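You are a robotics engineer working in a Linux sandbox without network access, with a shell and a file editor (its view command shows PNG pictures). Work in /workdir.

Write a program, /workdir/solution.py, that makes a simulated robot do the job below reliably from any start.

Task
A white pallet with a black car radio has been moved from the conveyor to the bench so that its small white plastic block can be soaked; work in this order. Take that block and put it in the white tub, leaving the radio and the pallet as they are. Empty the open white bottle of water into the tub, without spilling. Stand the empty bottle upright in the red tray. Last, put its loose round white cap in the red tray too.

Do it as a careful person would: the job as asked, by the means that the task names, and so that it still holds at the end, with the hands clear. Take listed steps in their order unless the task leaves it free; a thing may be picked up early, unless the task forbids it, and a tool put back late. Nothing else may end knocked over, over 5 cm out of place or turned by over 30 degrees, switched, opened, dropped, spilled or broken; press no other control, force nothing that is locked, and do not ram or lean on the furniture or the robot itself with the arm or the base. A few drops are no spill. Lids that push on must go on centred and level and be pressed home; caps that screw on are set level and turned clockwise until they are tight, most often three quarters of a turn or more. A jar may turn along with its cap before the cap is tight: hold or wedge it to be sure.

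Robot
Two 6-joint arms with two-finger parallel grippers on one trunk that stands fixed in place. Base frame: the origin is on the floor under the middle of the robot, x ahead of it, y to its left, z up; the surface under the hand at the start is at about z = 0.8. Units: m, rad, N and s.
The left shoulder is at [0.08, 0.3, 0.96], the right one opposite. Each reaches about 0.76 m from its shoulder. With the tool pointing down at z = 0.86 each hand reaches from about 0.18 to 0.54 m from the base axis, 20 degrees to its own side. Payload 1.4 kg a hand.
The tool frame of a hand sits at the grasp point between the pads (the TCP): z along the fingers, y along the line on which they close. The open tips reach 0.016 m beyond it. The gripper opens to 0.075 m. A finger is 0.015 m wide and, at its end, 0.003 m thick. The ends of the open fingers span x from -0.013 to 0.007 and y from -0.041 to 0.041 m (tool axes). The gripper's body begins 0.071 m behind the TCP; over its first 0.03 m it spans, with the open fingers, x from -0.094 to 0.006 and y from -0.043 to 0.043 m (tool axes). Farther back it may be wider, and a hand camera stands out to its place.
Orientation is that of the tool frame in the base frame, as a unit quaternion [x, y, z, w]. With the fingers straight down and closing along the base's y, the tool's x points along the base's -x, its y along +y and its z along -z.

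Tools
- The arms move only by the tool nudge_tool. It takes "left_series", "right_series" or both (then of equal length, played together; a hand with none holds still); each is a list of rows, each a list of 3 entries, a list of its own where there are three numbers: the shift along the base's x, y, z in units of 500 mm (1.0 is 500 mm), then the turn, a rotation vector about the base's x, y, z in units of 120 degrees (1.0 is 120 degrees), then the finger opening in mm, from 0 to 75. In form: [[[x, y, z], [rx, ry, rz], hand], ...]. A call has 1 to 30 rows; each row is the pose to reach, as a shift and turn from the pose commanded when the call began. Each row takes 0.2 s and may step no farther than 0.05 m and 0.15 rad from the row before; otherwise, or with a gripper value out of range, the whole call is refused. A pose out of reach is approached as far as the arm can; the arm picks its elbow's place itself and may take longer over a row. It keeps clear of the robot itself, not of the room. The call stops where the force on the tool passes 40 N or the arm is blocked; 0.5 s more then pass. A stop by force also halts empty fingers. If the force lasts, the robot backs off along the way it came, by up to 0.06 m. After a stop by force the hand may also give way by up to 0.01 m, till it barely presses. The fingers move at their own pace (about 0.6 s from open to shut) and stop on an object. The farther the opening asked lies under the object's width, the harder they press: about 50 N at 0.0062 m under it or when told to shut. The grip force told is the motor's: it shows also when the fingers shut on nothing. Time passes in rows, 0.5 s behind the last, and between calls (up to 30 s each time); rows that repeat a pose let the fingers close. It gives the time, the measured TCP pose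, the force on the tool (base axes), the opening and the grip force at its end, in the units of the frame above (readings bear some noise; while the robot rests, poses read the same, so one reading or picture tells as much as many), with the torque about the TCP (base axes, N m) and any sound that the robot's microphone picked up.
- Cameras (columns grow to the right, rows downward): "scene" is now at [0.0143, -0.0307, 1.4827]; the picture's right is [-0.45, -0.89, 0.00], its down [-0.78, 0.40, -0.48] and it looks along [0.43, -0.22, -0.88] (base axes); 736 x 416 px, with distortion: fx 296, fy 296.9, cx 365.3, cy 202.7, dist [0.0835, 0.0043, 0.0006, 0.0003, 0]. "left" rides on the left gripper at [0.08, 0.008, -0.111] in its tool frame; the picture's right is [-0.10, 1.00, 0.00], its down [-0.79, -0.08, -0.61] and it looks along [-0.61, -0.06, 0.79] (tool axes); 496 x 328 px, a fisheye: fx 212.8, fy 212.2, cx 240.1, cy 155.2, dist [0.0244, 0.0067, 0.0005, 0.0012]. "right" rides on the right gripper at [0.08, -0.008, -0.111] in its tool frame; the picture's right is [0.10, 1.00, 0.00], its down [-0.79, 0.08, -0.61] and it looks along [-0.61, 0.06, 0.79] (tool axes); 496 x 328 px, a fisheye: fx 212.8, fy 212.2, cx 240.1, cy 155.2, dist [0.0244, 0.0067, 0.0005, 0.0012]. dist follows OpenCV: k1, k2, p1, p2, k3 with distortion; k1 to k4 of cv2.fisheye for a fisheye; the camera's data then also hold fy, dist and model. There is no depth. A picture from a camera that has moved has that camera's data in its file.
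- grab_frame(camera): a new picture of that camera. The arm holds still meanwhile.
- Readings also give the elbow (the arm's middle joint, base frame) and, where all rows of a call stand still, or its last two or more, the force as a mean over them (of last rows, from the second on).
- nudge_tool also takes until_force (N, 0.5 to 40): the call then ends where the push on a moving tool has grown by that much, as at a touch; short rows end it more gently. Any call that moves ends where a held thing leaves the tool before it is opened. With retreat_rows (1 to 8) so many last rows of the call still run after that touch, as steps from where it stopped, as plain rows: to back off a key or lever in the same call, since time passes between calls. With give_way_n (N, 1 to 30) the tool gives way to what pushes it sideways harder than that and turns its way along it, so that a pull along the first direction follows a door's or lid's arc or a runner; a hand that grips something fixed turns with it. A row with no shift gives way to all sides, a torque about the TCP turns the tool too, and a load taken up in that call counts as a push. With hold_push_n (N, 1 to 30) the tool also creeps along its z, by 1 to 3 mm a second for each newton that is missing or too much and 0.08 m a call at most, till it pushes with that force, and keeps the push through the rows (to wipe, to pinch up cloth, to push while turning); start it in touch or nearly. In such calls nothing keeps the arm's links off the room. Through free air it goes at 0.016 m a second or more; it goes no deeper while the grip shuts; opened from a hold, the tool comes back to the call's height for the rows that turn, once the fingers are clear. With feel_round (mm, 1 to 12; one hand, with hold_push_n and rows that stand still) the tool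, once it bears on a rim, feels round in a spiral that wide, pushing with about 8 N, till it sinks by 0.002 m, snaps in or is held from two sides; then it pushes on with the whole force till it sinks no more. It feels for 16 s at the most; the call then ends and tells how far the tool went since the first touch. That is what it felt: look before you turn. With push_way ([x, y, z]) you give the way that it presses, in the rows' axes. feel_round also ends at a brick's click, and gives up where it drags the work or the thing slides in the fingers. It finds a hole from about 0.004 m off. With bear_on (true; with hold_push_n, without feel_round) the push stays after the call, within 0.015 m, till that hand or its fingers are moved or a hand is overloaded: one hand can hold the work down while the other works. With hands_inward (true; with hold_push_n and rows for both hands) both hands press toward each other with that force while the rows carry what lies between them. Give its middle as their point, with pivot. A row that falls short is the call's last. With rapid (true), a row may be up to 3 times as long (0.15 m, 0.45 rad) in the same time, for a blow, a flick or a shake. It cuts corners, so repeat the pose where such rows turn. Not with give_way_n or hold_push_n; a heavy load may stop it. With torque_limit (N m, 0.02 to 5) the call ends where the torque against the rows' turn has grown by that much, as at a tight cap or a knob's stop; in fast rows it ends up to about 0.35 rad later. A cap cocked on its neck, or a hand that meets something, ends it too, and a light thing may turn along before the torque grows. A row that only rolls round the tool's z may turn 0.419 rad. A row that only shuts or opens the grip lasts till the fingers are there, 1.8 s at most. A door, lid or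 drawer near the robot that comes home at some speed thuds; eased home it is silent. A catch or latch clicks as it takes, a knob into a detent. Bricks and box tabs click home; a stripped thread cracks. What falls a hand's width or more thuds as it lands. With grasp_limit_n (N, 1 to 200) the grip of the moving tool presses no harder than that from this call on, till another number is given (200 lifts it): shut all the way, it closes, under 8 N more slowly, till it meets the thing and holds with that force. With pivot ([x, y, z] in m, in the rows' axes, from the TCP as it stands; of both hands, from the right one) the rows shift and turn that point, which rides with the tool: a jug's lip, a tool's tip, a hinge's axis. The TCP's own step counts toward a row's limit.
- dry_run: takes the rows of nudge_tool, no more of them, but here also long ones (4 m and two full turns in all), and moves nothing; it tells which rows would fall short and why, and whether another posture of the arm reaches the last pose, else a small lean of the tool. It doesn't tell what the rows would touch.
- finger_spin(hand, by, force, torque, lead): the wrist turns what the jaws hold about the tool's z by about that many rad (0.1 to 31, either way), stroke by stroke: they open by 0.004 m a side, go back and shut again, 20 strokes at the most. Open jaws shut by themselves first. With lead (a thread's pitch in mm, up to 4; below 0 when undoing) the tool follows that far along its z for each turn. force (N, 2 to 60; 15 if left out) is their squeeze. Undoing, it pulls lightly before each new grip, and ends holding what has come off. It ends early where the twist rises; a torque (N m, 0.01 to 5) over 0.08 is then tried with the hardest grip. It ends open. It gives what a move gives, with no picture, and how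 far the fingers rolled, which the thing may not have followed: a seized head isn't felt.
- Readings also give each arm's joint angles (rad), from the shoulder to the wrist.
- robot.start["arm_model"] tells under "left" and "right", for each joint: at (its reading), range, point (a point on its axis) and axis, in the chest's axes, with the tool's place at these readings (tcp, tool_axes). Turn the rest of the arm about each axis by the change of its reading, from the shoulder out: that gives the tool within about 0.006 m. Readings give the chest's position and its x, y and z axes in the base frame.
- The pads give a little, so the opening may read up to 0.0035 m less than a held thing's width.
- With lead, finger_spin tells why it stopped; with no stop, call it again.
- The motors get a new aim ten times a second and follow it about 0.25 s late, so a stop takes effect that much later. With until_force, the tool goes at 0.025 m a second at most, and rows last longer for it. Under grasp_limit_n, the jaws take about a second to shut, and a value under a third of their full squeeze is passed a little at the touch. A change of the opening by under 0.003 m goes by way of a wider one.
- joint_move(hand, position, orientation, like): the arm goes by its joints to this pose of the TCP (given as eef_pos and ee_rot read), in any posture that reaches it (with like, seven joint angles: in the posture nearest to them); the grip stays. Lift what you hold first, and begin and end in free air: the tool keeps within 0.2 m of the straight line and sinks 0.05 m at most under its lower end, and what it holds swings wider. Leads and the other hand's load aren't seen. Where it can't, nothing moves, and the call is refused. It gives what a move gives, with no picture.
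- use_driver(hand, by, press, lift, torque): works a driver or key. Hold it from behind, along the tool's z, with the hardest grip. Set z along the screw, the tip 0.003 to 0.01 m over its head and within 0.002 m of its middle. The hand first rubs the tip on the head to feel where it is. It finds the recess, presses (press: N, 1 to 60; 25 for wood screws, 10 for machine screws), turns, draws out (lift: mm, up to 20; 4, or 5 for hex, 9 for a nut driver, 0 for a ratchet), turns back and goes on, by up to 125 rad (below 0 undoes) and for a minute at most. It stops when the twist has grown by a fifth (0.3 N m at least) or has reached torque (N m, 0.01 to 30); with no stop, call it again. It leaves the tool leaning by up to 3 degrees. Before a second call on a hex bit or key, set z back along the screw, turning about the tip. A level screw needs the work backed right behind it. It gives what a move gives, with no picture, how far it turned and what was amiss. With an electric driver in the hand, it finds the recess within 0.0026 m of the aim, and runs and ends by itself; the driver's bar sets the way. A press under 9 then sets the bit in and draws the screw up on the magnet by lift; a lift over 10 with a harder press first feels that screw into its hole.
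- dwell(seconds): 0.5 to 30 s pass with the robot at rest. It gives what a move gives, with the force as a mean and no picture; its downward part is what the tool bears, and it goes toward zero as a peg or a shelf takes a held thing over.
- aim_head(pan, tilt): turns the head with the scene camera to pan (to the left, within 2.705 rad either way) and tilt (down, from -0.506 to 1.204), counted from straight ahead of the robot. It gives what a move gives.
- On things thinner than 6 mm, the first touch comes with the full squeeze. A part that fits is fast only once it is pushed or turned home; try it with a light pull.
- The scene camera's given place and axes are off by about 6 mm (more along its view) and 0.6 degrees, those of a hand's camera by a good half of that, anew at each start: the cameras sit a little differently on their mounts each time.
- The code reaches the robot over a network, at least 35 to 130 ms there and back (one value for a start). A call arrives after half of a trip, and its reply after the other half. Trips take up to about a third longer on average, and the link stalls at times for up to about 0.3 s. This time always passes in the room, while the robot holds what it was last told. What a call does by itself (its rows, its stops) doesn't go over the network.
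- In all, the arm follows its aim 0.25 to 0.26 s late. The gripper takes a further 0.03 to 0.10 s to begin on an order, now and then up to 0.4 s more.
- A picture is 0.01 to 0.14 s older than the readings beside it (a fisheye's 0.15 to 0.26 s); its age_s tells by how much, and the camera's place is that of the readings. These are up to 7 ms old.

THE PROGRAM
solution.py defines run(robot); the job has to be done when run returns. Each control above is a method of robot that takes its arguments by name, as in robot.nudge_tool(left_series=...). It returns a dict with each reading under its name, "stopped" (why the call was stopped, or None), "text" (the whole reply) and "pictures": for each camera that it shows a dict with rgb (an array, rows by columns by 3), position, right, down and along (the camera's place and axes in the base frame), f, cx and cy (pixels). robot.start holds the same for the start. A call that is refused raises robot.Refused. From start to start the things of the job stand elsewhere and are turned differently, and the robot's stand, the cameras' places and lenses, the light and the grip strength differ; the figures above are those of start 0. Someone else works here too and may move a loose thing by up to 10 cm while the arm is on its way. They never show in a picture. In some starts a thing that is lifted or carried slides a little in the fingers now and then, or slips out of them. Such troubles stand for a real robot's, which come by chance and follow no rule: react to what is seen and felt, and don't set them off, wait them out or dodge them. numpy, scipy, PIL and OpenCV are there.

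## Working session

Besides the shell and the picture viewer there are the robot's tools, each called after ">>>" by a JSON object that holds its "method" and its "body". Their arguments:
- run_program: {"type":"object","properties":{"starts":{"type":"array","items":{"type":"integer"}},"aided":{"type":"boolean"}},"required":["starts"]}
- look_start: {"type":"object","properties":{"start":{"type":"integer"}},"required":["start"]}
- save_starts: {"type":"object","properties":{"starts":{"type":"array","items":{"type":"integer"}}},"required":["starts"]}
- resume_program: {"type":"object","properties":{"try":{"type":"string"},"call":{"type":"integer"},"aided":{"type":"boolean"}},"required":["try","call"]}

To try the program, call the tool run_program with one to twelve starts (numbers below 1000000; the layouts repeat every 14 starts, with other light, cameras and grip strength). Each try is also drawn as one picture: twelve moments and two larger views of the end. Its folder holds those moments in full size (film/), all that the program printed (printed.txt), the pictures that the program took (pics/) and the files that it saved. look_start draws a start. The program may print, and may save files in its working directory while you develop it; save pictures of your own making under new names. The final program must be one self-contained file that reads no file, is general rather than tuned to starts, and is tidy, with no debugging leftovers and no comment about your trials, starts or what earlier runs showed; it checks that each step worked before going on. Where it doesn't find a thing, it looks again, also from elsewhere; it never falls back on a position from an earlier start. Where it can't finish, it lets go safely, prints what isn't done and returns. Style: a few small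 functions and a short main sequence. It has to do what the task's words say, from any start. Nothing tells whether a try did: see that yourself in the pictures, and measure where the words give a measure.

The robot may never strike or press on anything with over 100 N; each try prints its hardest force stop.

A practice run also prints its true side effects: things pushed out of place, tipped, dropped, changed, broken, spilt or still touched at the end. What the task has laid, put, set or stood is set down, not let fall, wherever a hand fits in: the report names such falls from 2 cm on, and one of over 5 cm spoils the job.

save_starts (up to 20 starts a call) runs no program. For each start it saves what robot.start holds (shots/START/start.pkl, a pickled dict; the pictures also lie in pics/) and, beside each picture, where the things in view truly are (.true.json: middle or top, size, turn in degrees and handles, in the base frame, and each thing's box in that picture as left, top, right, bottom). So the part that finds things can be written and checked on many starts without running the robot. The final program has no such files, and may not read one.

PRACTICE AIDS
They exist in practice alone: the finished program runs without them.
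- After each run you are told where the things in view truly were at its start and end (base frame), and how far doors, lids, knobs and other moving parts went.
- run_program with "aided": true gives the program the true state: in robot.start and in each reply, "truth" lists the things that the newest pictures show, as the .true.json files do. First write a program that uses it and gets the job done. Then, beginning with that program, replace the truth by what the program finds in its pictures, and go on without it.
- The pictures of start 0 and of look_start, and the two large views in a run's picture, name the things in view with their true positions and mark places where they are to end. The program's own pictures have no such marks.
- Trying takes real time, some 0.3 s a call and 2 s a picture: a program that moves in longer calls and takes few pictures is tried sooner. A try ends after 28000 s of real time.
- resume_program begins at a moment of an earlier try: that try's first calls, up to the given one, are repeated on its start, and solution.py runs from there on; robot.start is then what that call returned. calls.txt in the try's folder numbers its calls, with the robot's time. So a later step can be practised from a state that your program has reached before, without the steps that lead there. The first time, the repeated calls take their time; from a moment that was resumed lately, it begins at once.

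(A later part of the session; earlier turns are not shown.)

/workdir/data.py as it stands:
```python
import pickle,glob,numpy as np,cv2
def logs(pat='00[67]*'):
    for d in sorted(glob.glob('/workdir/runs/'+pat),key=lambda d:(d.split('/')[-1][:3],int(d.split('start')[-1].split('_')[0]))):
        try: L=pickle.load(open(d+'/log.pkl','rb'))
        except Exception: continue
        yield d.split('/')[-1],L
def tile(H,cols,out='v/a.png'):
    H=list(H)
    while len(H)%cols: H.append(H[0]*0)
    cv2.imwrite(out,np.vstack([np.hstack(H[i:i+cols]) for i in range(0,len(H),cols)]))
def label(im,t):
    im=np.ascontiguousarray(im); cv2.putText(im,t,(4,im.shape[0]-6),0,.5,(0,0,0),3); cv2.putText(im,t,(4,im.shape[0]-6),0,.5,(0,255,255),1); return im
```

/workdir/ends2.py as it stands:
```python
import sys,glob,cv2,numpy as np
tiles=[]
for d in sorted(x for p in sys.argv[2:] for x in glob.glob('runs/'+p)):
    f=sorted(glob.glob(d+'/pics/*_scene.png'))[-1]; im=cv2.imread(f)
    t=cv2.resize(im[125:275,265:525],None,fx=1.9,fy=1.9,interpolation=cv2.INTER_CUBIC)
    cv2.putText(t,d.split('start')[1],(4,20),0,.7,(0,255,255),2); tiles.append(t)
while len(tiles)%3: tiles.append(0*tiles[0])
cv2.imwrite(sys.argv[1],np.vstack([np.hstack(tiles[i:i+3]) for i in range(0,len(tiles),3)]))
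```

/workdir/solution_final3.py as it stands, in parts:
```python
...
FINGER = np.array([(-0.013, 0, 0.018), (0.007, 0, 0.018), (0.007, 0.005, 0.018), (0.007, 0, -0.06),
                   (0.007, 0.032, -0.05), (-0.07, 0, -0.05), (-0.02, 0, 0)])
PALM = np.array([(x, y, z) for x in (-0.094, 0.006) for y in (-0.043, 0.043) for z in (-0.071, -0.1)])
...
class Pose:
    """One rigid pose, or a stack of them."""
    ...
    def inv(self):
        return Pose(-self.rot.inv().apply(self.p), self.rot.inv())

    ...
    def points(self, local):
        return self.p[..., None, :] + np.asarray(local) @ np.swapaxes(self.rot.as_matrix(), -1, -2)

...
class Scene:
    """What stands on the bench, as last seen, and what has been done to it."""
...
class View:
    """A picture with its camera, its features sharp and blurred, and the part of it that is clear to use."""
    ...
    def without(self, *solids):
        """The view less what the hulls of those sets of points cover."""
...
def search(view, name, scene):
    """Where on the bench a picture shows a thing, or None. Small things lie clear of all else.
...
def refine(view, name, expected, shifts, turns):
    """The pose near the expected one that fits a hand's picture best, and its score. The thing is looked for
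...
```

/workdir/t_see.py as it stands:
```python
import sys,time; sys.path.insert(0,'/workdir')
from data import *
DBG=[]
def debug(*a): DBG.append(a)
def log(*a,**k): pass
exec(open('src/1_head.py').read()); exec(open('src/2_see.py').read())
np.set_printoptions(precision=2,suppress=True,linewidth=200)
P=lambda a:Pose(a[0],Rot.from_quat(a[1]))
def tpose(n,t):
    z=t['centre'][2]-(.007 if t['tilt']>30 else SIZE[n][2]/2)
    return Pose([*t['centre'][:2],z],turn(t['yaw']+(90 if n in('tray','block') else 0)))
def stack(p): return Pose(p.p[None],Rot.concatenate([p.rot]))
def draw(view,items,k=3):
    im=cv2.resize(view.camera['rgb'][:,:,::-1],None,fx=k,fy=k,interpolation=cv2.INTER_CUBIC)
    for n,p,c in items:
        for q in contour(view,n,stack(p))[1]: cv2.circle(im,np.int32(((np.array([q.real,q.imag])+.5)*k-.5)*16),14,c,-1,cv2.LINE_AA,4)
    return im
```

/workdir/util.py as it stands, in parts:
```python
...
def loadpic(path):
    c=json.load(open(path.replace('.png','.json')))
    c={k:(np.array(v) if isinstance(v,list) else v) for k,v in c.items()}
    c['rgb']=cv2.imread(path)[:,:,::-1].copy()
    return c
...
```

View /workdir/v/x.png

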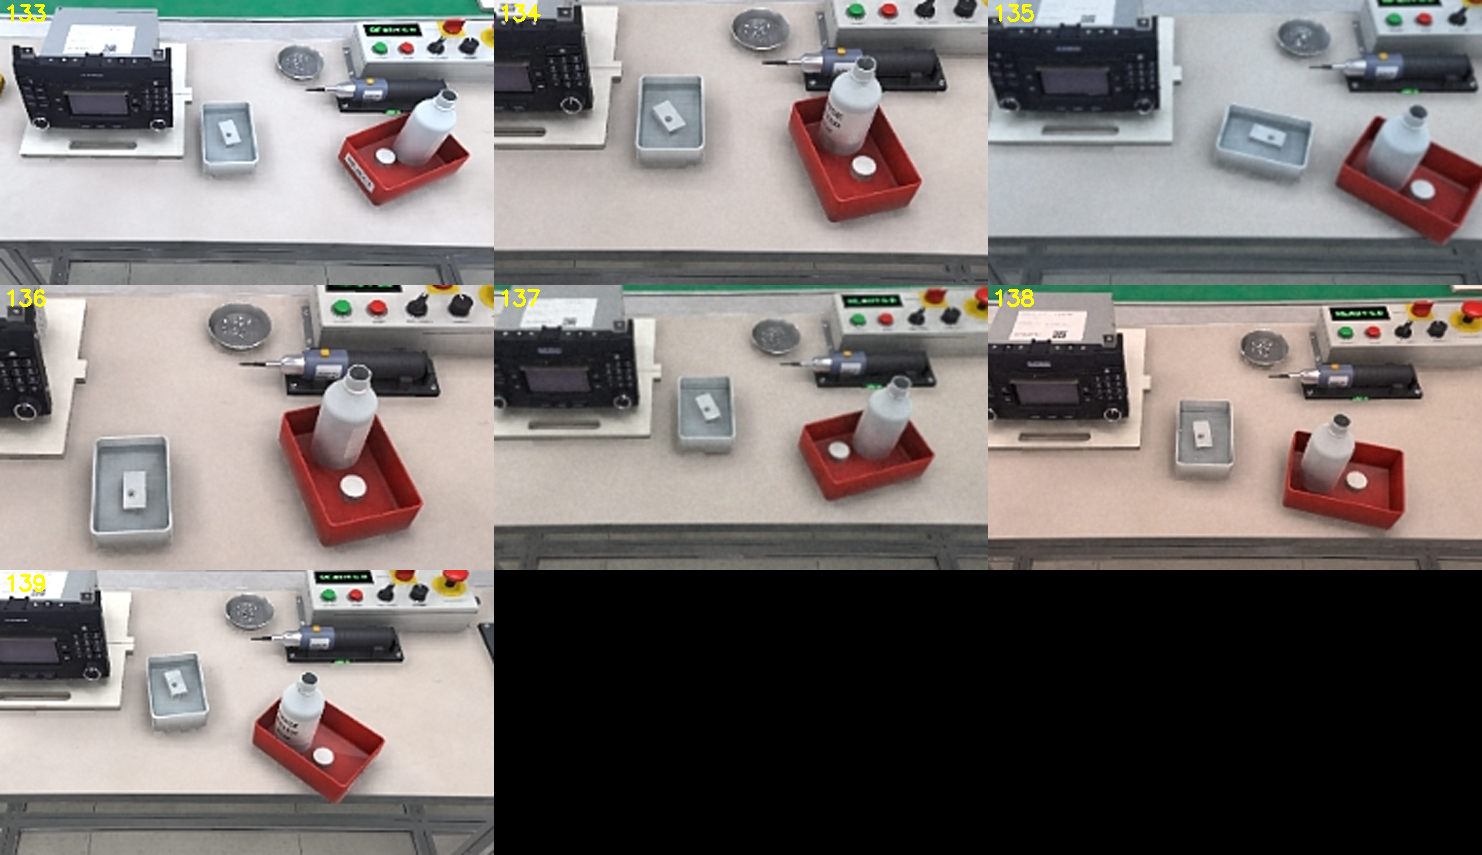

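>>> {"method": "run_program", "body": {"starts": [140,141,142,143,144,145,146]}}

```text
start 140: the program ran to its end; ended at 259 s after 129 calls; force stops 0; side effects: none; picture: runs/032_start140/film.png
truly, at the start (base frame, m): small white edge block middle [0.472, 0.142, 0.809], turned -90.0 degrees; sponge tub middle [0.584, -0.073, 0.82], turned 178.0 degrees; rinse water bottle middle [0.562, -0.177, 0.874], turned 12.0 degrees; reject tray top [0.405, -0.222, 0.804], turned 58.0 degrees; lid middle [0.4, 0.01, 0.808], turned -90.0 degrees; reject tray middle [0.405, -0.222, 0.827], turned 58.0 degrees; radio volume knob middle [0.52, 0.248, 0.855], turned to 0.0 degrees (shut 0.0, open 270.0); radio mute key middle [0.532, 0.256, 0.888], slid to -0.0 (shut 0.0, open 0.001); radio aux key middle [0.534, 0.256, 0.904], slid to -0.0 (shut 0.0, open 0.001); radio test key middle [0.53, 0.237, 0.888], slid to -0.0 (shut 0.0, open 0.001); radio fm key middle [0.536, 0.256, 0.92], slid to -0.0 (shut 0.0, open 0.001); radio disc key middle [0.532, 0.237, 0.904], slid to -0.0 (shut 0.0, open 0.001); radio am key middle [0.534, 0.237, 0.92], slid to -0.0 (shut 0.0, open 0.001); radio lower left soft key middle [0.527, 0.211, 0.881], slid to -0.0 (shut 0.0, open 0.001); radio power key middle [0.538, 0.246, 0.936], slid to -0.0 (shut 0.0, open 0.001); radio upper left soft key middle [0.53, 0.211, 0.902], slid to -0.0 (shut 0.0, open 0.001)
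truly, at the end (base frame, m): sponge tub middle [0.584, -0.073, 0.82], turned 178.0 degrees; rinse water bottle middle [0.435, -0.242, 0.878], turned 126.0 degrees; reject tray top [0.405, -0.222, 0.804], turned 58.0 degrees; lid middle [0.385, -0.213, 0.812], turned -25.0 degrees; reject tray middle [0.405, -0.222, 0.827], turned 58.0 degrees; blue print button middle [0.434, 0.68, 0.877], slid to -0.0 (shut 0.0, open 0.002); printer lid middle [0.51, 0.71, 0.882], turned to -0.0 degrees (shut 0.0, open 110.0); label printer middle [0.476, 0.71, 0.839], turned -90.0 degrees; radio fm key middle [0.536, 0.256, 0.92], slid to -0.0 (shut 0.0, open 0.001); radio power key middle [0.538, 0.246, 0.936], slid to -0.0 (shut 0.0, open 0.001); radio aux key middle [0.534, 0.256, 0.904], slid to -0.0 (shut 0.0, open 0.001); marker pen middle [0.405, 0.835, 0.809], turned -20.0 degrees; radio mute key middle [0.532, 0.256, 0.888], slid to -0.0 (shut 0.0, open 0.001); radio am key middle [0.534, 0.237, 0.92], slid to -0.0 (shut 0.0, open 0.001); sponge middle [0.63, 0.515, 0.816]; radio disc key middle [0.532, 0.237, 0.904], slid to -0.0 (shut 0.0, open 0.001)
truly, parts that move: radio volume knob turns from 0 (shut) to 270 (open) degrees: 0 at the start, 0 to 0 on the way, 0 at the end; radio mute key slides from 0 (shut) to 1 (open) mm: -0 at the start, -0 to -0 on the way, -0 at the end; radio aux key slides from 0 (shut) to 1 (open) mm: -0 at the start, -0 to -0 on the way, -0 at the end; radio test key slides from 0 (shut) to 1 (open) mm: -0 at the start, -0 to -0 on the way, -0 at the end; radio fm key slides from 0 (shut) to 1 (open) mm: -0 at the start, -0 to -0 on the way, -0 at the end; radio disc key slides from 0 (shut) to 1 (open) mm: -0 at the start, -0 to -0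 on the way, -0 at the end; radio am key slides from 0 (shut) to 1 (open) mm: -0 at the start, -0 to -0 on the way, -0 at the end; radio lower left soft key slides from 0 (shut) to 1 (open) mm: -0 at the start, -0 to -0 on the way, -0 at the end
Done.

start 141: the program ran to its end; ended at 283 s after 146 calls; force stops 0; side effects: none; picture: runs/032_start141/film.png
truly, at the start (base frame, m): small white edge block middle [0.422, 0.192, 0.809], turned -90.0 degrees; sponge tub middle [0.522, -0.037, 0.82], turned -18.0 degrees; rinse water bottle middle [0.509, -0.167, 0.874], turned -178.0 degrees; reject tray top [0.368, -0.231, 0.804], turned -93.0 degrees; lid middle [0.35, 0.06, 0.808], turned -90.0 degrees; reject tray middle [0.368, -0.231, 0.827], turned -93.0 degrees; radio volume knob middle [0.47, 0.298, 0.855], turned to 0.0 degrees (shut 0.0, open 270.0); radio test key middle [0.48, 0.287, 0.888], slid to -0.0 (shut 0.0, open 0.001); radio lower left soft key middle [0.477, 0.261, 0.881], slid to -0.0 (shut 0.0, open 0.001); radio mute key middle [0.482, 0.306, 0.888], slid to -0.0 (shut 0.0, open 0.001); radio disc key middle [0.482, 0.287, 0.904], slid to -0.0 (shut 0.0, open 0.001); radio aux key middle [0.484, 0.306, 0.904], slid to -0.0 (shut 0.0, open 0.001); radio upper left soft key middle [0.48, 0.261, 0.902], slid to -0.0 (shut 0.0, open 0.001); electric screwdriver middle [0.567, -0.307, 0.831], turned -90.0 degrees; radio am key middle [0.484, 0.287, 0.92], slid to -0.0 (shut 0.0, open 0.001); radio fm key middle [0.486, 0.306, 0.92], slid to -0.0 (shut 0.0, open 0.001)
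truly, at the end (base frame, m): small white edge block middle [0.541, -0.03, 0.811], turned -59.0 degrees; sponge tub middle [0.522, -0.037, 0.82], turned -18.0 degrees; rinse water bottle middle [0.419, -0.234, 0.878], turned -115.0 degrees; reject tray top [0.372, -0.231, 0.804], turned -93.0 degrees; lid middle [0.349, -0.231, 0.812], turned -86.0 degrees; reject tray middle [0.372, -0.231, 0.827], turned -93.0 degrees; blue print button middle [0.384, 0.73, 0.877], slid to -0.0 (shut 0.0, open 0.002); printer lid middle [0.46, 0.76, 0.882], turned to -0.0 degrees (shut 0.0, open 110.0); label printer middle [0.426, 0.76, 0.839], turned -90.0 degrees; radio fm key middle [0.486, 0.306, 0.92], slid to -0.0 (shut 0.0, open 0.001); radio power key middle [0.488, 0.296, 0.936], slid to -0.0 (shut 0.0, open 0.001); radio aux key middle [0.484, 0.306, 0.904], slid to -0.0 (shut 0.0, open 0.001); radio mute key middle [0.482, 0.306, 0.888], slid to -0.0 (shut 0.0, open 0.001); radio am key middle [0.484, 0.287, 0.92], slid to -0.0 (shut 0.0, open 0.001); radio disc key middle [0.482, 0.287, 0.904], slid to -0.0 (shut 0.0, open 0.001); radio test key middle [0.48, 0.287, 0.888], slid to -0.0 (shut 0.0, open 0.001)
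truly, parts that move: radio volume knob turns from 0 (shut) to 270 (open) degrees: 0 at the start, 0 to 0 on the way, 0 at the end; radio test key slides from 0 (shut) to 1 (open) mm: -0 at the start, -0 to -0 on the way, -0 at the end; radio lower left soft key slides from 0 (shut) to 1 (open) mm: -0 at the start, -0 to -0 on the way, -0 at the end; radio mute key slides from 0 (shut) to 1 (open) mm: -0 at the start, -0 to -0 on the way, -0 at the end; radio disc key slides from 0 (shut) to 1 (open) mm: -0 at the start, -0 to -0 on the way, -0 at the end; radio aux key slides from 0 (shut) to 1 (open) mm: -0 at the start, -0 to -0 on the way, -0 at the end; radio upper left soft key slides from 0 (shut) to 1 (open) mm: -0 at the start, -0 to -0 on the way, -0 at the end; radio am key slides from 0 (shut) to 1 (open) mm: -0 at the start, -0 to -0 on the way, -0 at the end
the block is not where it was
Done.

start 142: the program ran to its end; ended at 303 s after 147 calls; force stops 0; side effects: none; picture: runs/032_start142/film.png
truly, at the start (base frame, m): small white edge block middle [0.522, 0.242, 0.809], turned -90.0 degrees; sponge tub middle [0.459, 0.011, 0.82], turned -163.0 degrees; rinse water bottle middle [0.627, -0.091, 0.874], turned 90.0 degrees; reject tray top [0.434, -0.194, 0.804], turned 171.0 degrees; lid middle [0.45, 0.11, 0.808], turned -90.0 degrees; reject tray middle [0.434, -0.194, 0.827], turned 171.0 degrees; radio back key middle [0.571, 0.276, 0.844], slid to -0.0 (shut 0.0, open 0.001); radio seek key middle [0.57, 0.25, 0.844], slid to -0.0 (shut 0.0, open 0.001); radio test key middle [0.58, 0.337, 0.888], slid to -0.0 (shut 0.0, open 0.001); radio disc key middle [0.582, 0.337, 0.904], slid to -0.0 (shut 0.0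, open 0.001); radio tone key middle [0.571, 0.224, 0.844], slid to -0.0 (shut 0.0, open 0.001); radio lower right soft key middle [0.577, 0.188, 0.881], slid to -0.0 (shut 0.0, open 0.001); radio upper right soft key middle [0.58, 0.188, 0.902], slid to -0.0 (shut 0.0, open 0.001); radio star key middle [0.579, 0.168, 0.882], slid to -0.0 (shut 0.0, open 0.001); radio number seven key middle [0.58, 0.168, 0.895], slid to -0.0 (shut 0.0, open 0.001); radio number four key middle [0.582, 0.168, 0.908], slid to -0.0 (shut 0.0, open 0.001)
truly, at the end (base frame, m): small white edge block middle [0.465, 0.012, 0.813], turned -159.0 degrees; sponge tub middle [0.459, 0.011, 0.82], turned -163.0 degrees; rinse water bottle middle [0.42, -0.228, 0.878], turned 76.0 degrees; reject tray top [0.434, -0.194, 0.804], turned 171.0 degrees; lid middle [0.419, -0.158, 0.812], turned -72.0 degrees; reject tray middle [0.434, -0.194, 0.827], turned 171.0 degrees; radio fm key middle [0.586, 0.356, 0.92], slid to -0.0 (shut 0.0, open 0.001); radio power key middle [0.588, 0.346, 0.936], slid to -0.0 (shut 0.0, open 0.001); radio aux key middle [0.584, 0.356, 0.904], slid to -0.0 (shut 0.0, open 0.001); radio mute key middle [0.582, 0.356, 0.888], slid to -0.0 (shut 0.0, open 0.001); radio am key middle [0.584, 0.337, 0.92], slid to -0.0 (shut 0.0, open 0.001); radio disc key middle [0.582, 0.337, 0.904], slid to -0.0 (shut 0.0, open 0.001); radio test key middle [0.58, 0.337, 0.888], slid to -0.0 (shut 0.0, open 0.001); radio volume knob middle [0.57, 0.348, 0.855], turned to 0.0 degrees (shut 0.0, open 270.0); radio upper left soft key middle [0.58, 0.311, 0.902], slid to -0.0 (shut 0.0, open 0.001); label printer middle [0.526, 0.81, 0.839], turned -90.0 degrees
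truly, parts that move: radio back key slides from 0 (shut) to 1 (open) mm: -0 at the start, -0 to -0 on the way, -0 at the end; radio seek key slides from 0 (shut) to 1 (open) mm: -0 at the start, -0 to -0 on the way, -0 at the end; radio test key slides from 0 (shut) to 1 (open) mm: -0 at the start, -0 to -0 on the way, -0 at the end; radio disc key slides from 0 (shut) to 1 (open) mm: -0 at the start, -0 to -0 on the way, -0 at the end; radio tone key slides from 0 (shut) to 1 (open) mm: -0 at the start, -0 to -0 on the way, -0 at the end; radio lower right soft key slides from 0 (shut) to 1 (open) mm: -0 at the start, -0 to -0 on the way, -0 at the end; radio upper right soft key slides from 0 (shut) to 1 (open) mm: -0 at the start, -0 to -0 on the way, -0 at the end; radio star key slides from 0 (shut) to 1 (open) mm: -0 at the start, -0 to -0 on the way, -0 at the end
the bottle is not in the fingers
Done.

start 143: the program ran to its end; ended at 311 s after 152 calls; force stops 0; side effects: none; picture: runs/032_start143/film.png
truly, at the start (base frame, m): small white edge block middle [0.504, 0.151, 0.809], turned 93.0 degrees; sponge tub middle [0.585, -0.072, 0.82], turned -172.0 degrees; rinse water bottle middle [0.622, -0.205, 0.874], turned -9.0 degrees; reject tray top [0.507, -0.288, 0.804], turned 180.0 degrees; lid middle [0.45, 0.01, 0.808], turned -90.0 degrees; reject tray middle [0.507, -0.288, 0.827], turned 180.0 degrees; radio volume knob middle [0.57, 0.248, 0.855], turned to 0.0 degrees (shut 0.0, open 270.0); radio mute key middle [0.582, 0.256, 0.888], slid to -0.0 (shut 0.0, open 0.001); radio aux key middle [0.584, 0.256, 0.904], slid to -0.0 (shut 0.0, open 0.001); radio test key middle [0.58, 0.237, 0.888], slid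 to -0.0 (shut 0.0, open 0.001); radio disc key middle [0.582, 0.237, 0.904], slid to -0.0 (shut 0.0, open 0.001); radio fm key middle [0.586, 0.256, 0.92], slid to -0.0 (shut 0.0, open 0.001); radio lower left soft key middle [0.577, 0.211, 0.881], slid to -0.0 (shut 0.0, open 0.001); radio am key middle [0.584, 0.237, 0.92], slid to -0.0 (shut 0.0, open 0.001); radio upper left soft key middle [0.58, 0.211, 0.902], slid to -0.0 (shut 0.0, open 0.001); radio power key middle [0.588, 0.246, 0.936], slid to -0.0 (shut 0.0, open 0.001)
truly, at the end (base frame, m): small white edge block middle [0.578, -0.08, 0.813], turned 150.0 degrees; sponge tub middle [0.585, -0.072, 0.82], turned -172.0 degrees; rinse water bottle middle [0.522, -0.251, 0.878], turned -85.0 degrees; reject tray top [0.507, -0.288, 0.804], turned 180.0 degrees; lid middle [0.537, -0.311, 0.812], turned -13.0 degrees; reject tray middle [0.507, -0.288, 0.827], turned 180.0 degrees; blue print button middle [0.484, 0.68, 0.877], slid to -0.0 (shut 0.0, open 0.002); label printer middle [0.526, 0.71, 0.839], turned -90.0 degrees; printer lid middle [0.56, 0.71, 0.882], turned to -0.0 degrees (shut 0.0, open 110.0); marker pen middle [0.455, 0.835, 0.809], turned -20.0 degrees; radio fm key middle [0.586, 0.256, 0.92], slid to -0.0 (shut 0.0, open 0.001); radio power key middle [0.588, 0.246, 0.936], slid to -0.0 (shut 0.0, open 0.001); radio aux key middle [0.584, 0.256, 0.904], slid to -0.0 (shut 0.0, open 0.001); radio mute key middle [0.582, 0.256, 0.888], slid to -0.0 (shut 0.0, open 0.001); radio am key middle [0.584, 0.237, 0.92], slid to -0.0 (shut 0.0, open 0.001); radio disc key middle [0.582, 0.237, 0.904], slid to -0.0 (shut 0.0, open 0.001)
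truly, parts that move: radio volume knob turns from 0 (shut) to 270 (open) degrees: 0 at the start, 0 to 0 on the way, 0 at the end; radio mute key slides from 0 (shut) to 1 (open) mm: -0 at the start, -0 to -0 on the way, -0 at the end; radio aux key slides from 0 (shut) to 1 (open) mm: -0 at the start, -0 to -0 on the way, -0 at the end; radio test key slides from 0 (shut) to 1 (open) mm: -0 at the start, -0 to -0 on the way, -0 at the end; radio disc key slides from 0 (shut) to 1 (open) mm: -0 at the start, -0 to -0 on the way, -0 at the end; radio fm key slides from 0 (shut) to 1 (open) mm: -0 at the start, -0 to -0 on the way, -0 at the end; radio lower left soft key slides from 0 (shut) to 1 (open) mm: -0 at the start, -0 to -0 on the way, -0 at the end; radio am key slides from 0 (shut) to 1 (open) mm: -0 at the start, -0 to -0 on the way, -0 at the end
the block is not where it was
Done.

start 144: the program ran to its end; ended at 258 s after 125 calls; force stops 0; side effects: none; picture: runs/032_start144/film.png
truly, at the start (base frame, m): small white edge block middle [0.472, 0.142, 0.809], turned -90.0 degrees; sponge tub middle [0.463, -0.096, 0.82], turned -94.0 degrees; rinse water bottle middle [0.631, -0.109, 0.874], turned -95.0 degrees; reject tray top [0.443, -0.259, 0.804], turned 99.0 degrees; lid middle [0.4, 0.01, 0.808], turned -90.0 degrees; reject tray middle [0.443, -0.259, 0.827], turned 99.0 degrees; radio volume knob middle [0.52, 0.248, 0.855], turned to 0.0 degrees (shut 0.0, open 270.0); radio mute key middle [0.532, 0.256, 0.888], slid to -0.0 (shut 0.0, open 0.001); radio aux key middle [0.534, 0.256, 0.904], slid to -0.0 (shut 0.0, open 0.001); radio test key middle [0.53, 0.237, 0.888], slid to -0.0 (shut 0.0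, open 0.001); radio fm key middle [0.536, 0.256, 0.92], slid to -0.0 (shut 0.0, open 0.001); radio disc key middle [0.532, 0.237, 0.904], slid to -0.0 (shut 0.0, open 0.001); radio am key middle [0.534, 0.237, 0.92], slid to -0.0 (shut 0.0, open 0.001); radio lower left soft key middle [0.527, 0.211, 0.881], slid to -0.0 (shut 0.0, open 0.001); radio power key middle [0.538, 0.246, 0.936], slid to -0.0 (shut 0.0, open 0.001); radio upper left soft key middle [0.53, 0.211, 0.902], slid to -0.0 (shut 0.0, open 0.001)
truly, at the end (base frame, m): small white edge block middle [0.465, -0.098, 0.813], turned -92.0 degrees; sponge tub middle [0.463, -0.096, 0.82], turned -94.0 degrees; rinse water bottle middle [0.48, -0.243, 0.878], turned 180.0 degrees; reject tray top [0.443, -0.259, 0.804], turned 99.0 degrees; lid middle [0.423, -0.251, 0.812], turned -36.0 degrees; reject tray middle [0.443, -0.259, 0.827], turned 99.0 degrees; blue print button middle [0.434, 0.68, 0.877], slid to -0.0 (shut 0.0, open 0.002); printer lid middle [0.51, 0.71, 0.882], turned to -0.0 degrees (shut 0.0, open 110.0); label printer middle [0.476, 0.71, 0.839], turned -90.0 degrees; radio fm key middle [0.536, 0.256, 0.92], slid to -0.0 (shut 0.0, open 0.001); marker pen middle [0.405, 0.835, 0.809], turned -20.0 degrees; radio power key middle [0.538, 0.246, 0.936], slid to -0.0 (shut 0.0, open 0.001); radio aux key middle [0.534, 0.256, 0.904], slid to -0.0 (shut 0.0, open 0.001); sponge middle [0.63, 0.515, 0.816]; radio mute key middle [0.532, 0.256, 0.888], slid to -0.0 (shut 0.0, open 0.001); radio am key middle [0.534, 0.237, 0.92], slid to -0.0 (shut 0.0, open 0.001)
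truly, parts that move: radio volume knob turns from 0 (shut) to 270 (open) degrees: 0 at the start, 0 to 0 on the way, 0 at the end; radio mute key slides from 0 (shut) to 1 (open) mm: -0 at the start, -0 to -0 on the way, -0 at the end; radio aux key slides from 0 (shut) to 1 (open) mm: -0 at the start, -0 to -0 on the way, -0 at the end; radio test key slides from 0 (shut) to 1 (open) mm: -0 at the start, -0 to -0 on the way, -0 at the end; radio fm key slides from 0 (shut) to 1 (open) mm: -0 at the start, -0 to -0 on the way, -0 at the end; radio disc key slides from 0 (shut) to 1 (open) mm: -0 at the start, -0 to -0 on the way, -0 at the end; radio am key slides from 0 (shut) to 1 (open) mm: -0 at the start, -0 to -0 on the way, -0 at the end; radio lower left soft key slides from 0 (shut) to 1 (open) mm: -0 at the start, -0 to -0 on the way, -0 at the end
Done.

start 145: the program ran to its end; ended at 264 s after 131 calls; force stops 0; side effects: none; picture: runs/032_start145/film.png
truly, at the start (base frame, m): small white edge block middle [0.522, 0.142, 0.809], turned -90.0 degrees; sponge tub middle [0.47, -0.089, 0.82], turned -164.0 degrees; rinse water bottle middle [0.627, -0.146, 0.874], turned -34.0 degrees; reject tray top [0.512, -0.321, 0.804], turned 45.0 degrees; lid middle [0.45, 0.01, 0.808], turned -90.0 degrees; reject tray middle [0.512, -0.321, 0.827], turned 45.0 degrees; radio volume knob middle [0.57, 0.248, 0.855], turned to 0.0 degrees (shut 0.0, open 270.0); radio mute key middle [0.582, 0.256, 0.888], slid to -0.0 (shut 0.0, open 0.001); radio aux key middle [0.584, 0.256, 0.904], slid to -0.0 (shut 0.0, open 0.001); radio test key middle [0.58, 0.237, 0.888], slid to -0.0 (shut 0.0, open 0.001); radio disc key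 middle [0.582, 0.237, 0.904], slid to -0.0 (shut 0.0, open 0.001); radio fm key middle [0.586, 0.256, 0.92], slid to -0.0 (shut 0.0, open 0.001); radio am key middle [0.584, 0.237, 0.92], slid to -0.0 (shut 0.0, open 0.001); radio lower left soft key middle [0.577, 0.211, 0.881], slid to -0.0 (shut 0.0, open 0.001); radio power key middle [0.588, 0.246, 0.936], slid to -0.0 (shut 0.0, open 0.001); radio upper left soft key middle [0.58, 0.211, 0.902], slid to -0.0 (shut 0.0, open 0.001)
truly, at the end (base frame, m): small white edge block middle [0.48, -0.099, 0.811], turned -162.0 degrees; sponge tub middle [0.47, -0.089, 0.82], turned -164.0 degrees; rinse water bottle middle [0.542, -0.355, 0.878], turned -70.0 degrees; reject tray top [0.512, -0.321, 0.804], turned 45.0 degrees; lid middle [0.491, -0.304, 0.812], turned -87.0 degrees; reject tray middle [0.512, -0.321, 0.827], turned 45.0 degrees; blue print button middle [0.484, 0.68, 0.877], slid to -0.0 (shut 0.0, open 0.002); label printer middle [0.526, 0.71, 0.839], turned -90.0 degrees; printer lid middle [0.56, 0.71, 0.882], turned to -0.0 degrees (shut 0.0, open 110.0); radio fm key middle [0.586, 0.256, 0.92], slid to -0.0 (shut 0.0, open 0.001); radio power key middle [0.588, 0.246, 0.936], slid to -0.0 (shut 0.0, open 0.001); radio aux key middle [0.584, 0.256, 0.904], slid to -0.0 (shut 0.0, open 0.001); radio mute key middle [0.582, 0.256, 0.888], slid to -0.0 (shut 0.0, open 0.001); marker pen middle [0.455, 0.835, 0.809], turned -20.0 degrees; radio am key middle [0.584, 0.237, 0.92], slid to -0.0 (shut 0.0, open 0.001); radio disc key middle [0.582, 0.237, 0.904], slid to -0.0 (shut 0.0, open 0.001)
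truly, parts that move: radio volume knob turns from 0 (shut) to 270 (open) degrees: 0 at the start, 0 to 0 on the way, 0 at the end; radio mute key slides from 0 (shut) to 1 (open) mm: -0 at the start, -0 to -0 on the way, -0 at the end; radio aux key slides from 0 (shut) to 1 (open) mm: -0 at the start, -0 to -0 on the way, -0 at the end; radio test key slides from 0 (shut) to 1 (open) mm: -0 at the start, -0 to -0 on the way, -0 at the end; radio disc key slides from 0 (shut) to 1 (open) mm: -0 at the start, -0 to -0 on the way, -0 at the end; radio fm key slides from 0 (shut) to 1 (open) mm: -0 at the start, -0 to -0 on the way, -0 at the end; radio am key slides from 0 (shut) to 1 (open) mm: -0 at the start, -0 to -0 on the way, -0 at the end; radio lower left soft key slides from 0 (shut) to 1 (open) mm: -0 at the start, -0 to -0 on the way, -0 at the end
Done.

start 146: the program ran to its end; ended at 261 s after 129 calls; force stops 0; side effects: none; picture: runs/032_start146/film.png
truly, at the start (base frame, m): small white edge block middle [0.472, 0.242, 0.809], turned -90.0 degrees; sponge tub middle [0.451, 0.009, 0.82], turned 163.0 degrees; rinse water bottle middle [0.652, 0.042, 0.874], turned 24.0 degrees; reject tray top [0.412, -0.176, 0.804], turned 121.0 degrees; lid middle [0.4, 0.11, 0.808], turned -90.0 degrees; reject tray middle [0.412, -0.176, 0.827], turned 121.0 degrees; radio back key middle [0.521, 0.276, 0.844], slid to -0.0 (shut 0.0, open 0.001); radio volume knob middle [0.52, 0.348, 0.855], turned to 0.0 degrees (shut 0.0, open 270.0); radio seek key middle [0.52, 0.25, 0.844], slid to -0.0 (shut 0.0, open 0.001); radio tone key middle [0.521, 0.224, 0.844], slid to -0.0 (shut 0.0, open 0.001); radio lower right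 soft key middle [0.527, 0.188, 0.881], slid to -0.0 (shut 0.0, open 0.001); radio upper right soft key middle [0.53, 0.188, 0.902], slid to -0.0 (shut 0.0, open 0.001); radio star key middle [0.529, 0.168, 0.882], slid to -0.0 (shut 0.0, open 0.001); radio number seven key middle [0.53, 0.168, 0.895], slid to -0.0 (shut 0.0, open 0.001); radio number four key middle [0.532, 0.168, 0.908], slid to -0.0 (shut 0.0, open 0.001); radio number one key middle [0.534, 0.168, 0.921], slid to -0.0 (shut 0.0, open 0.001)
truly, at the end (base frame, m): small white edge block middle [0.451, 0.002, 0.811], turned 168.0 degrees; sponge tub middle [0.451, 0.009, 0.82], turned 163.0 degrees; rinse water bottle middle [0.382, -0.204, 0.878], turned 46.0 degrees; reject tray top [0.412, -0.176, 0.804], turned 122.0 degrees; lid middle [0.445, -0.155, 0.812], turned -37.0 degrees; reject tray middle [0.412, -0.176, 0.827], turned 122.0 degrees; radio fm key middle [0.536, 0.356, 0.92], slid to -0.0 (shut 0.0, open 0.001); radio power key middle [0.538, 0.346, 0.936], slid to -0.0 (shut 0.0, open 0.001); radio aux key middle [0.534, 0.356, 0.904], slid to -0.0 (shut 0.0, open 0.001); radio am key middle [0.534, 0.337, 0.92], slid to -0.0 (shut 0.0, open 0.001); radio mute key middle [0.532, 0.356, 0.888], slid to -0.0 (shut 0.0, open 0.001); radio disc key middle [0.532, 0.337, 0.904], slid to -0.0 (shut 0.0, open 0.001); radio test key middle [0.53, 0.337, 0.888], slid to -0.0 (shut 0.0, open 0.001); radio volume knob middle [0.521, 0.348, 0.855], turned to 0.0 degrees (shut 0.0, open 270.0); radio upper left soft key middle [0.53, 0.311, 0.902], slid to -0.0 (shut 0.0, open 0.001); radio lower left soft key middle [0.527, 0.311, 0.881], slid to -0.0 (shut 0.0, open 0.001)
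truly, parts that move: radio back key slides from 0 (shut) to 1 (open) mm: -0 at the start, -0 to -0 on the way, -0 at the end; radio volume knob turns from 0 (shut) to 270 (open) degrees: 0 at the start, 0 to 0 on the way, 0 at the end; radio seek key slides from 0 (shut) to 1 (open) mm: -0 at the start, -0 to -0 on the way, -0 at the end; radio tone key slides from 0 (shut) to 1 (open) mm: -0 at the start, -0 to -0 on the way, -0 at the end; radio lower right soft key slides from 0 (shut) to 1 (open) mm: -0 at the start, -0 to -0 on the way, -0 at the end; radio upper right soft key slides from 0 (shut) to 1 (open) mm: -0 at the start, -0 to -0 on the way, -0 at the end; radio star key slides from 0 (shut) to 1 (open) mm: -0 at the start, -0 to -0 on the way, -0 at the end; radio number seven key slides from 0 (shut) to 1 (open) mm: -0 at the start, -0 to -0 on the way, -0 at the end
Done.
```

```bash
cd /workdir && cmp solution.py solution_final3.py && echo same; python3 ends2.py v/x.png '032*'; for d in runs/032*; do echo $d: $(tr '\n' ';' < $d/printed.txt); done; ls runs/032_start142/pics | grep png | tr '\n' ' '; grep -c . runs/032_start142/calls.txt; cut -c1-150 runs/032_start142/calls.txt | sed -n 45,85p
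```

```text
same
runs/032_start140: Done.;
runs/032_start141: the block is not where it was;Done.;
runs/032_start142: the bottle is not in the fingers;Done.;
runs/032_start143: the block is not where it was;Done.;
runs/032_start144: Done.;
runs/032_start145: Done.;
runs/032_start146: Done.;
000_left.png 000_right.png 000_scene.png 005_scene.png 010_left.png 013_left.png 026_left.png 039_scene.png 044_right.png 047_right.png 049_right.png 052_right.png 064_scene.png 069_right.png 072_right.png 074_right.png 076_right.png 089_right.png 092_right.png 098_right.png 119_scene.png 124_right.png 126_right.png 134_right.png 144_scene.png 149_right.png 151_right.png 153_right.png 164_right.png 166_right.png 177_scene.png 147
45 95.8 s nudge_tool
46 97.5 s nudge_tool
47 100.2 s nudge_tool
48 102.8 s nudge_tool
49 103.9 s aim_head
50 103.9 s grab_frame
51 116.2 s nudge_tool
52 118.8 s nudge_tool
53 119.7 s nudge_tool
54 119.8 s grab_frame
55 122.6 s nudge_tool
56 122.6 s grab_frame
57 125.8 s nudge_tool
58 125.9 s grab_frame
59 128.6 s nudge_tool
60 128.6 s grab_frame
61 132.3 s nudge_tool
62 134.1 s nudge_tool
63 135.8 s nudge_tool
64 137.0 s nudge_tool
65 138.1 s nudge_tool
66 140.1 s nudge_tool
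67 140.8 s nudge_tool
68 142.4 s nudge_tool
69 143.5 s nudge_tool
70 144.6 s nudge_tool
71 144.6 s grab_frame
72 149.2 s nudge_tool
73 149.3 s grab_frame
74 154.9 s nudge_tool
75 156.5 s nudge_tool
76 157.9 s nudge_tool
77 159.5 s nudge_tool
78 159.5 s grab_frame
79 163.2 s nudge_tool
80 166.6 s nudge_tool
81 169.6 s nudge_tool
82 171.7 s nudge_tool
83 173.7 s nudge_tool
84 175.4 s nudge_tool
85 177.4 s nudge_tool
```

View /workdir/v/x.png

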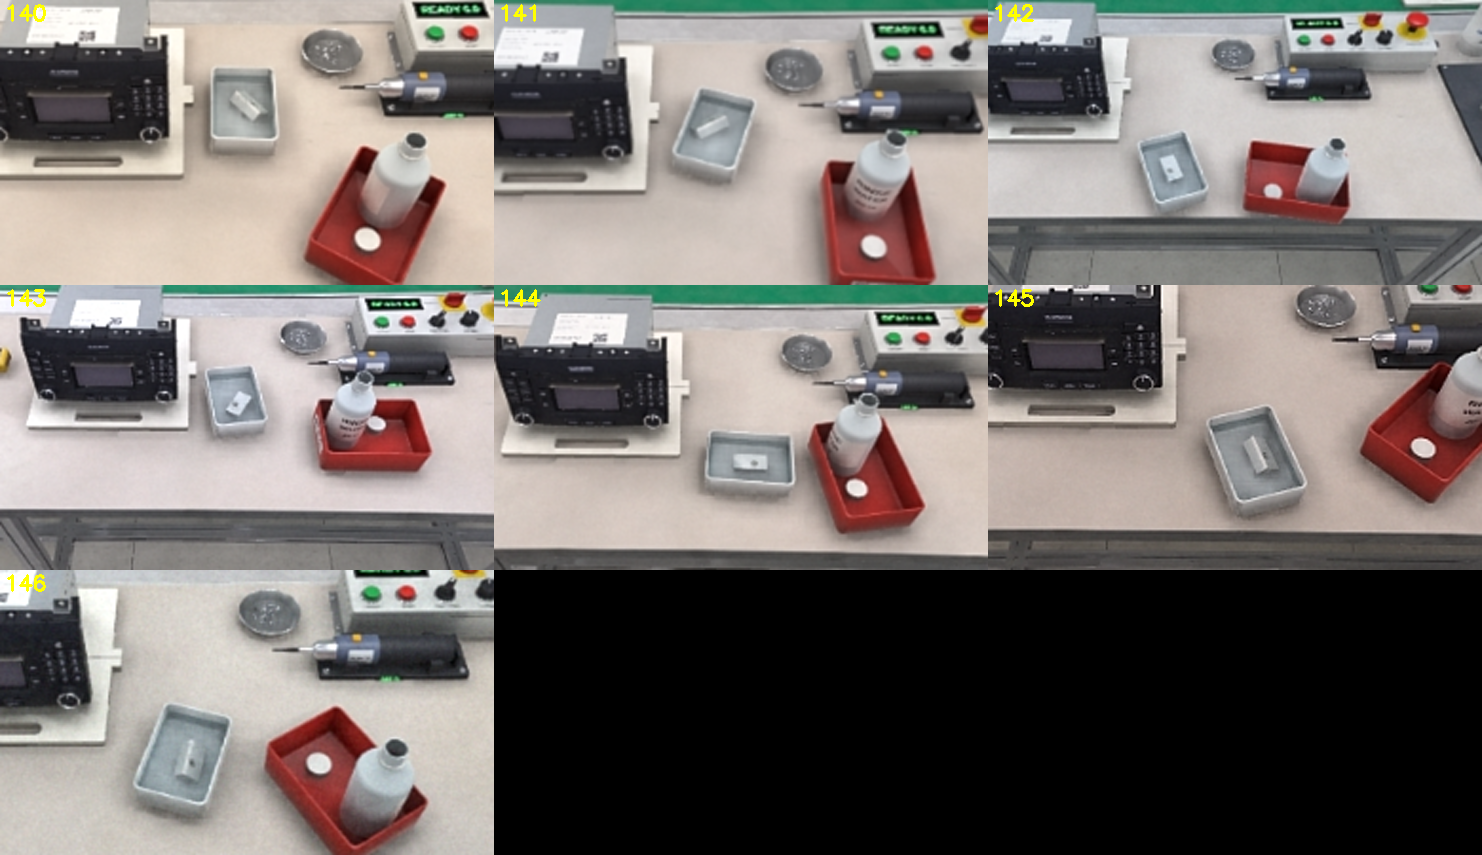

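View /workdir/runs/032_start142/film.png

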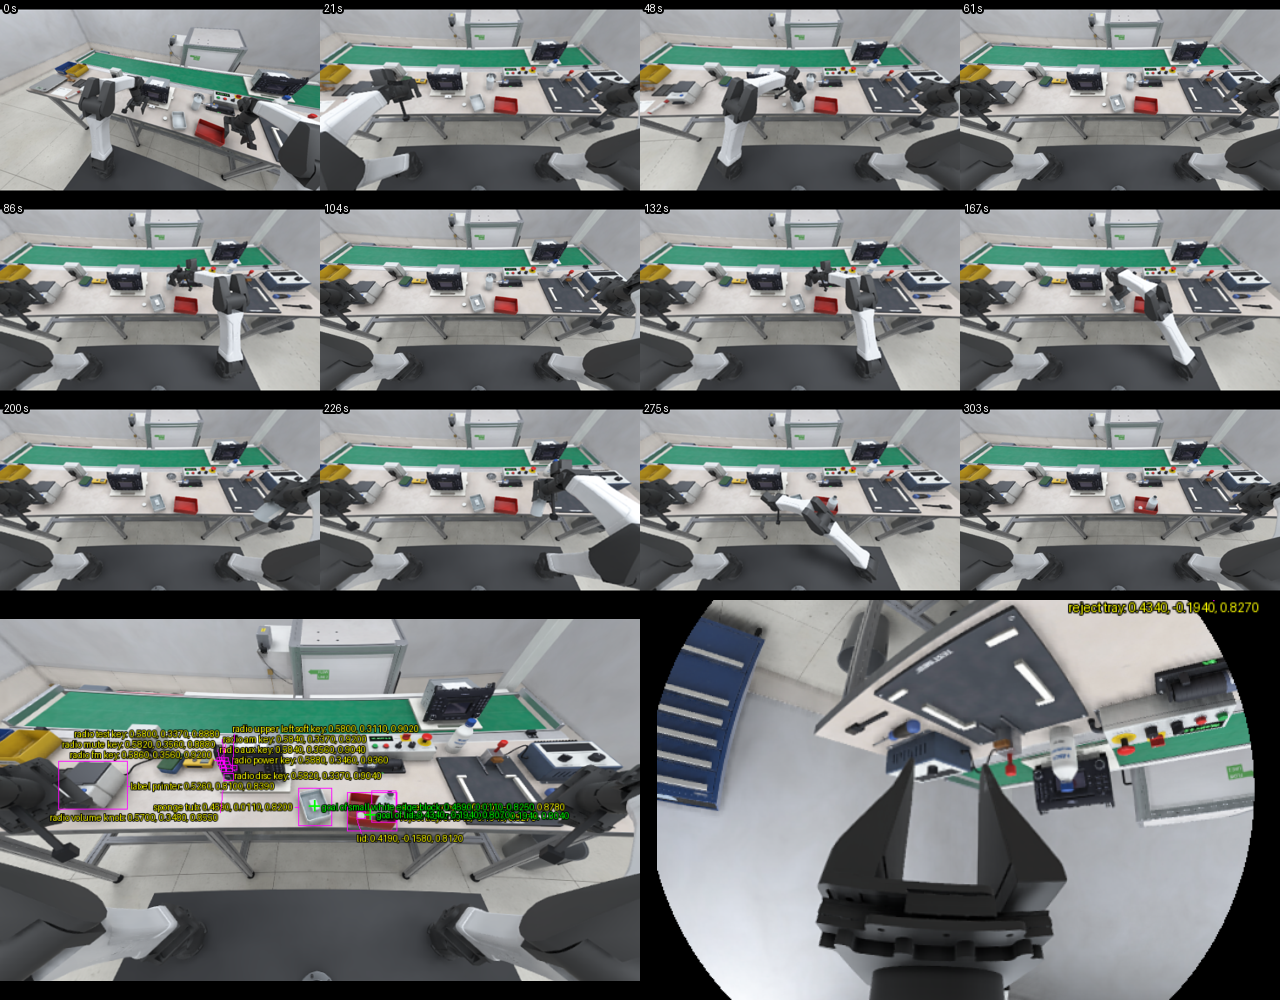

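```bash
cd /workdir && cat > t_x.py <<'EOF'
import glob,cv2,numpy as np
rows=[]
def crop(f,t):
    im=cv2.resize(cv2.imread(f)[125:265,235:475],None,fx=1.5,fy=1.5,interpolation=cv2.INTER_CUBIC)
    cv2.putText(im,t,(4,18),0,.6,(0,255,255),2); return im
T=[]
for s,pick in ((134,(0,1)),(141,(0,1)),(143,(0,1)),(137,(0,1,2,3,4)),(142,(1,2)),(146,(0,-1))):
    F=sorted(glob.glob(f'runs/03[12]_start{s}/pics/*_scene.png'))[1:]
    T+=[crop(F[k],f'{s} {F[k][-13:-10]}') for k in pick]
    if s==137: T.append(0*T[0])
cv2.imwrite('v/a.png',np.vstack([np.hstack(T[i:i+4]) for i in range(0,len(T),4)]))
EOF
python3 t_x.py; python3 - <<'EOF'
import ast,re
s=open('/workdir/solution.py').read(); t=ast.parse(s)
print('lines',len(s.splitlines()),'longest',max(map(len,s.splitlines())))
print('file/aid use:',re.findall(r'\bopen\(|truth|pickle|debug|\.load\(|imread',s))
names=[n.name for n in ast.walk(t) if isinstance(n,(ast.FunctionDef,ast.ClassDef))]
print('unused:',[n for n in names if not n.startswith('__') and len(re.findall(r'\b'+n+r'\b',s))<2])
EOF
```

```text
lines 995 longest 120
file/aid use: []
unused: []
```

View /workdir/v/a.png

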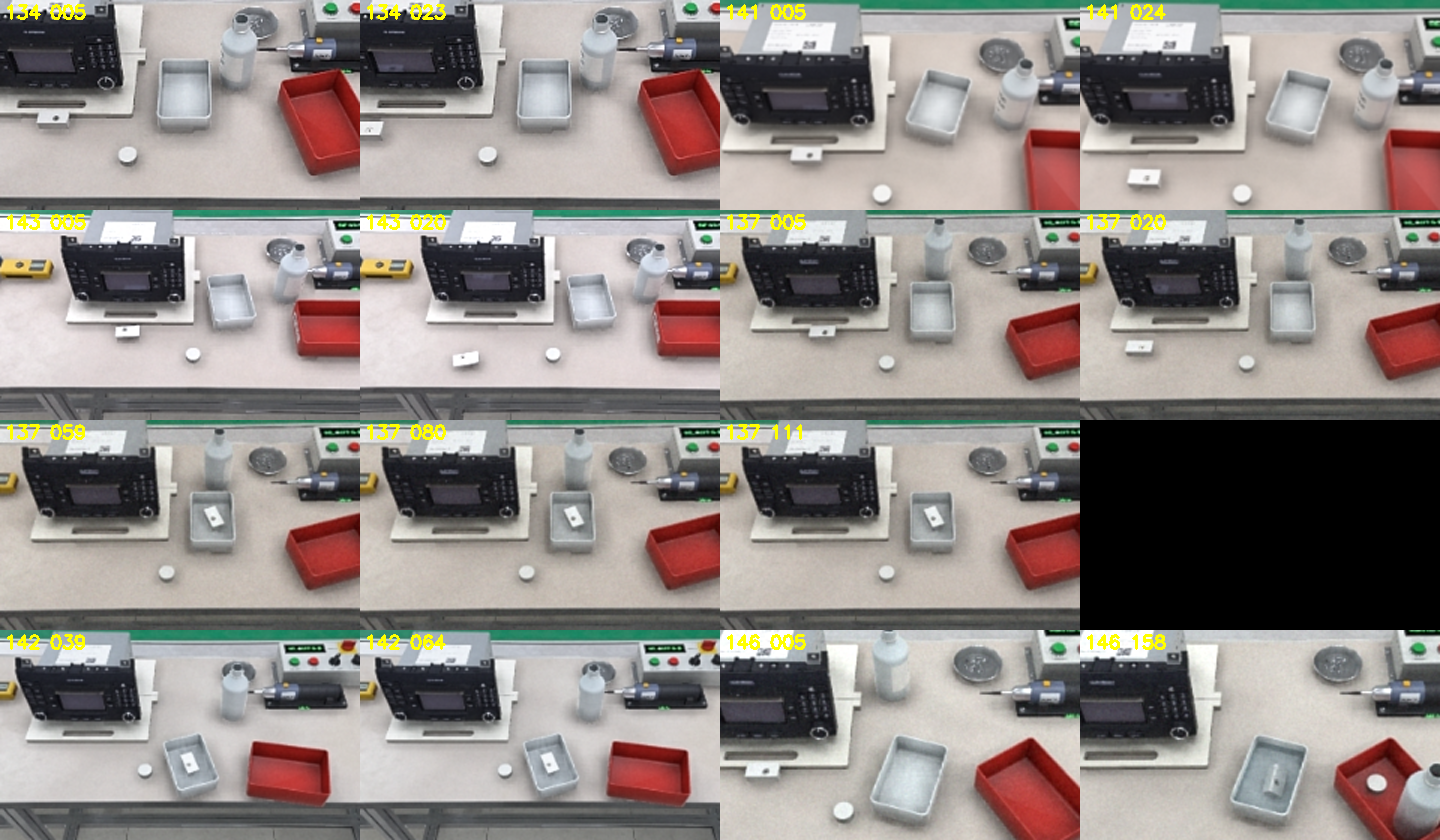

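```bash
cd /workdir && ls runs/031_start137/pics | grep png | tr '\n' ' '; cat > t_x.py <<'EOF'
exec(open('t_see.py').read())
from util import loadpic
import glob,json
D='runs/031_start137/pics/'
sc=Scene(); head=View(loadpic(D+'059_scene.png'))
true={'tub':(.57,-.03),'bottle':(.696,-.045)}
for n in ('tub','bottle'):
    sc.things[n]=search(head,n,sc); print('\n',n,'head - true (mm)',((sc.things[n].p[:2]-true[n])*1000).round(),end='')
print()
cam=Pose([.08,-.008,-.111],Rot.from_matrix(np.array([[.10,1,0],[-.79,.08,-.61],[-.61,.06,.79]]).T))
for f in sorted(glob.glob(D+'*_right.png')):
    k=int(f[-13:-10])
    if not 59<k<135: continue
    pic=loadpic(f); v=View(pic); hand=Pose(v.position,Rot.from_matrix(v.axes))*cam.inv()
    held=np.linalg.norm(hand.p[:2]-true['bottle'])>.16 or hand.p[2]>.97
    n='tub' if held else 'bottle'; w=.06 if held else .075
    v=v.without(hand.points(PALM),*[hand.points((FINGER+[0,w/2,0])*[1,s,1]) for s in(-1,1)])
    s,seen=refine(v,n,sc.things[n],[.04,.04,.02],[6,6,7]); h=sc.things[n]*seen.inv()*hand; o=(h.p-hand.p)*1000
    print(k,n,'%.2f'%s,'offset',o.round(),'xy %.0f'%np.hypot(*o[:2]),'hand',hand.p)
EOF
OMP_NUM_THREADS=1 python3 t_x.py; cmp solution.py solution_final3.py && echo unchanged
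```

```text
000_left.png 000_right.png 000_scene.png 005_scene.png 011_left.png 020_scene.png 025_left.png 028_left.png 030_left.png 043_left.png 045_left.png 059_scene.png 064_right.png 067_right.png 069_right.png 072_right.png 080_scene.png 085_right.png 087_right.png 090_right.png 092_right.png 105_right.png 111_scene.png 117_right.png 119_right.png 126_right.png 146_scene.png 150_right.png 153_right.png 161_right.png 172_scene.png 176_right.png 178_right.png 181_right.png 191_right.png 194_right.png 205_scene.png 
 tub head - true (mm) [-21.  -1.]
 bottle head - true (mm) [-22.  -1.]
64 bottle 0.67 offset [-20.  -5.   9.] xy 21 hand [ 0.6  -0.09  0.96]
67 bottle 0.65 offset [-20.  -3.   8.] xy 21 hand [ 0.61 -0.08  0.94]
69 bottle 0.75 offset [-27.  -4.   7.] xy 27 hand [ 0.65 -0.07  0.91]
72 bottle 0.78 offset [-28.  -3.   6.] xy 29 hand [ 0.68 -0.05  0.88]
85 bottle 0.64 offset [-25.   2.  12.] xy 25 hand [ 0.6  -0.09  0.96]
87 bottle 0.73 offset [-24.   2.   7.] xy 24 hand [ 0.62 -0.09  0.94]
90 bottle 0.82 offset [-24.   1.  10.] xy 24 hand [ 0.66 -0.08  0.9 ]
92 bottle 0.77 offset [-29.  -3.   6.] xy 30 hand [ 0.68 -0.06  0.87]
105 tub 0.96 offset [-30.  -5.   3.] xy 31 hand [ 0.44 -0.04  0.91]
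117 tub 1.04 offset [-30.   2.   0.] xy 30 hand [ 0.43 -0.11  0.91]
119 tub 1.03 offset [-22.   1.  -0.] xy 22 hand [ 0.46 -0.11  0.91]
126 tub 0.78 offset [-28.   2.   5.] xy 28 hand [0.51 0.02 0.91]
unchanged
```

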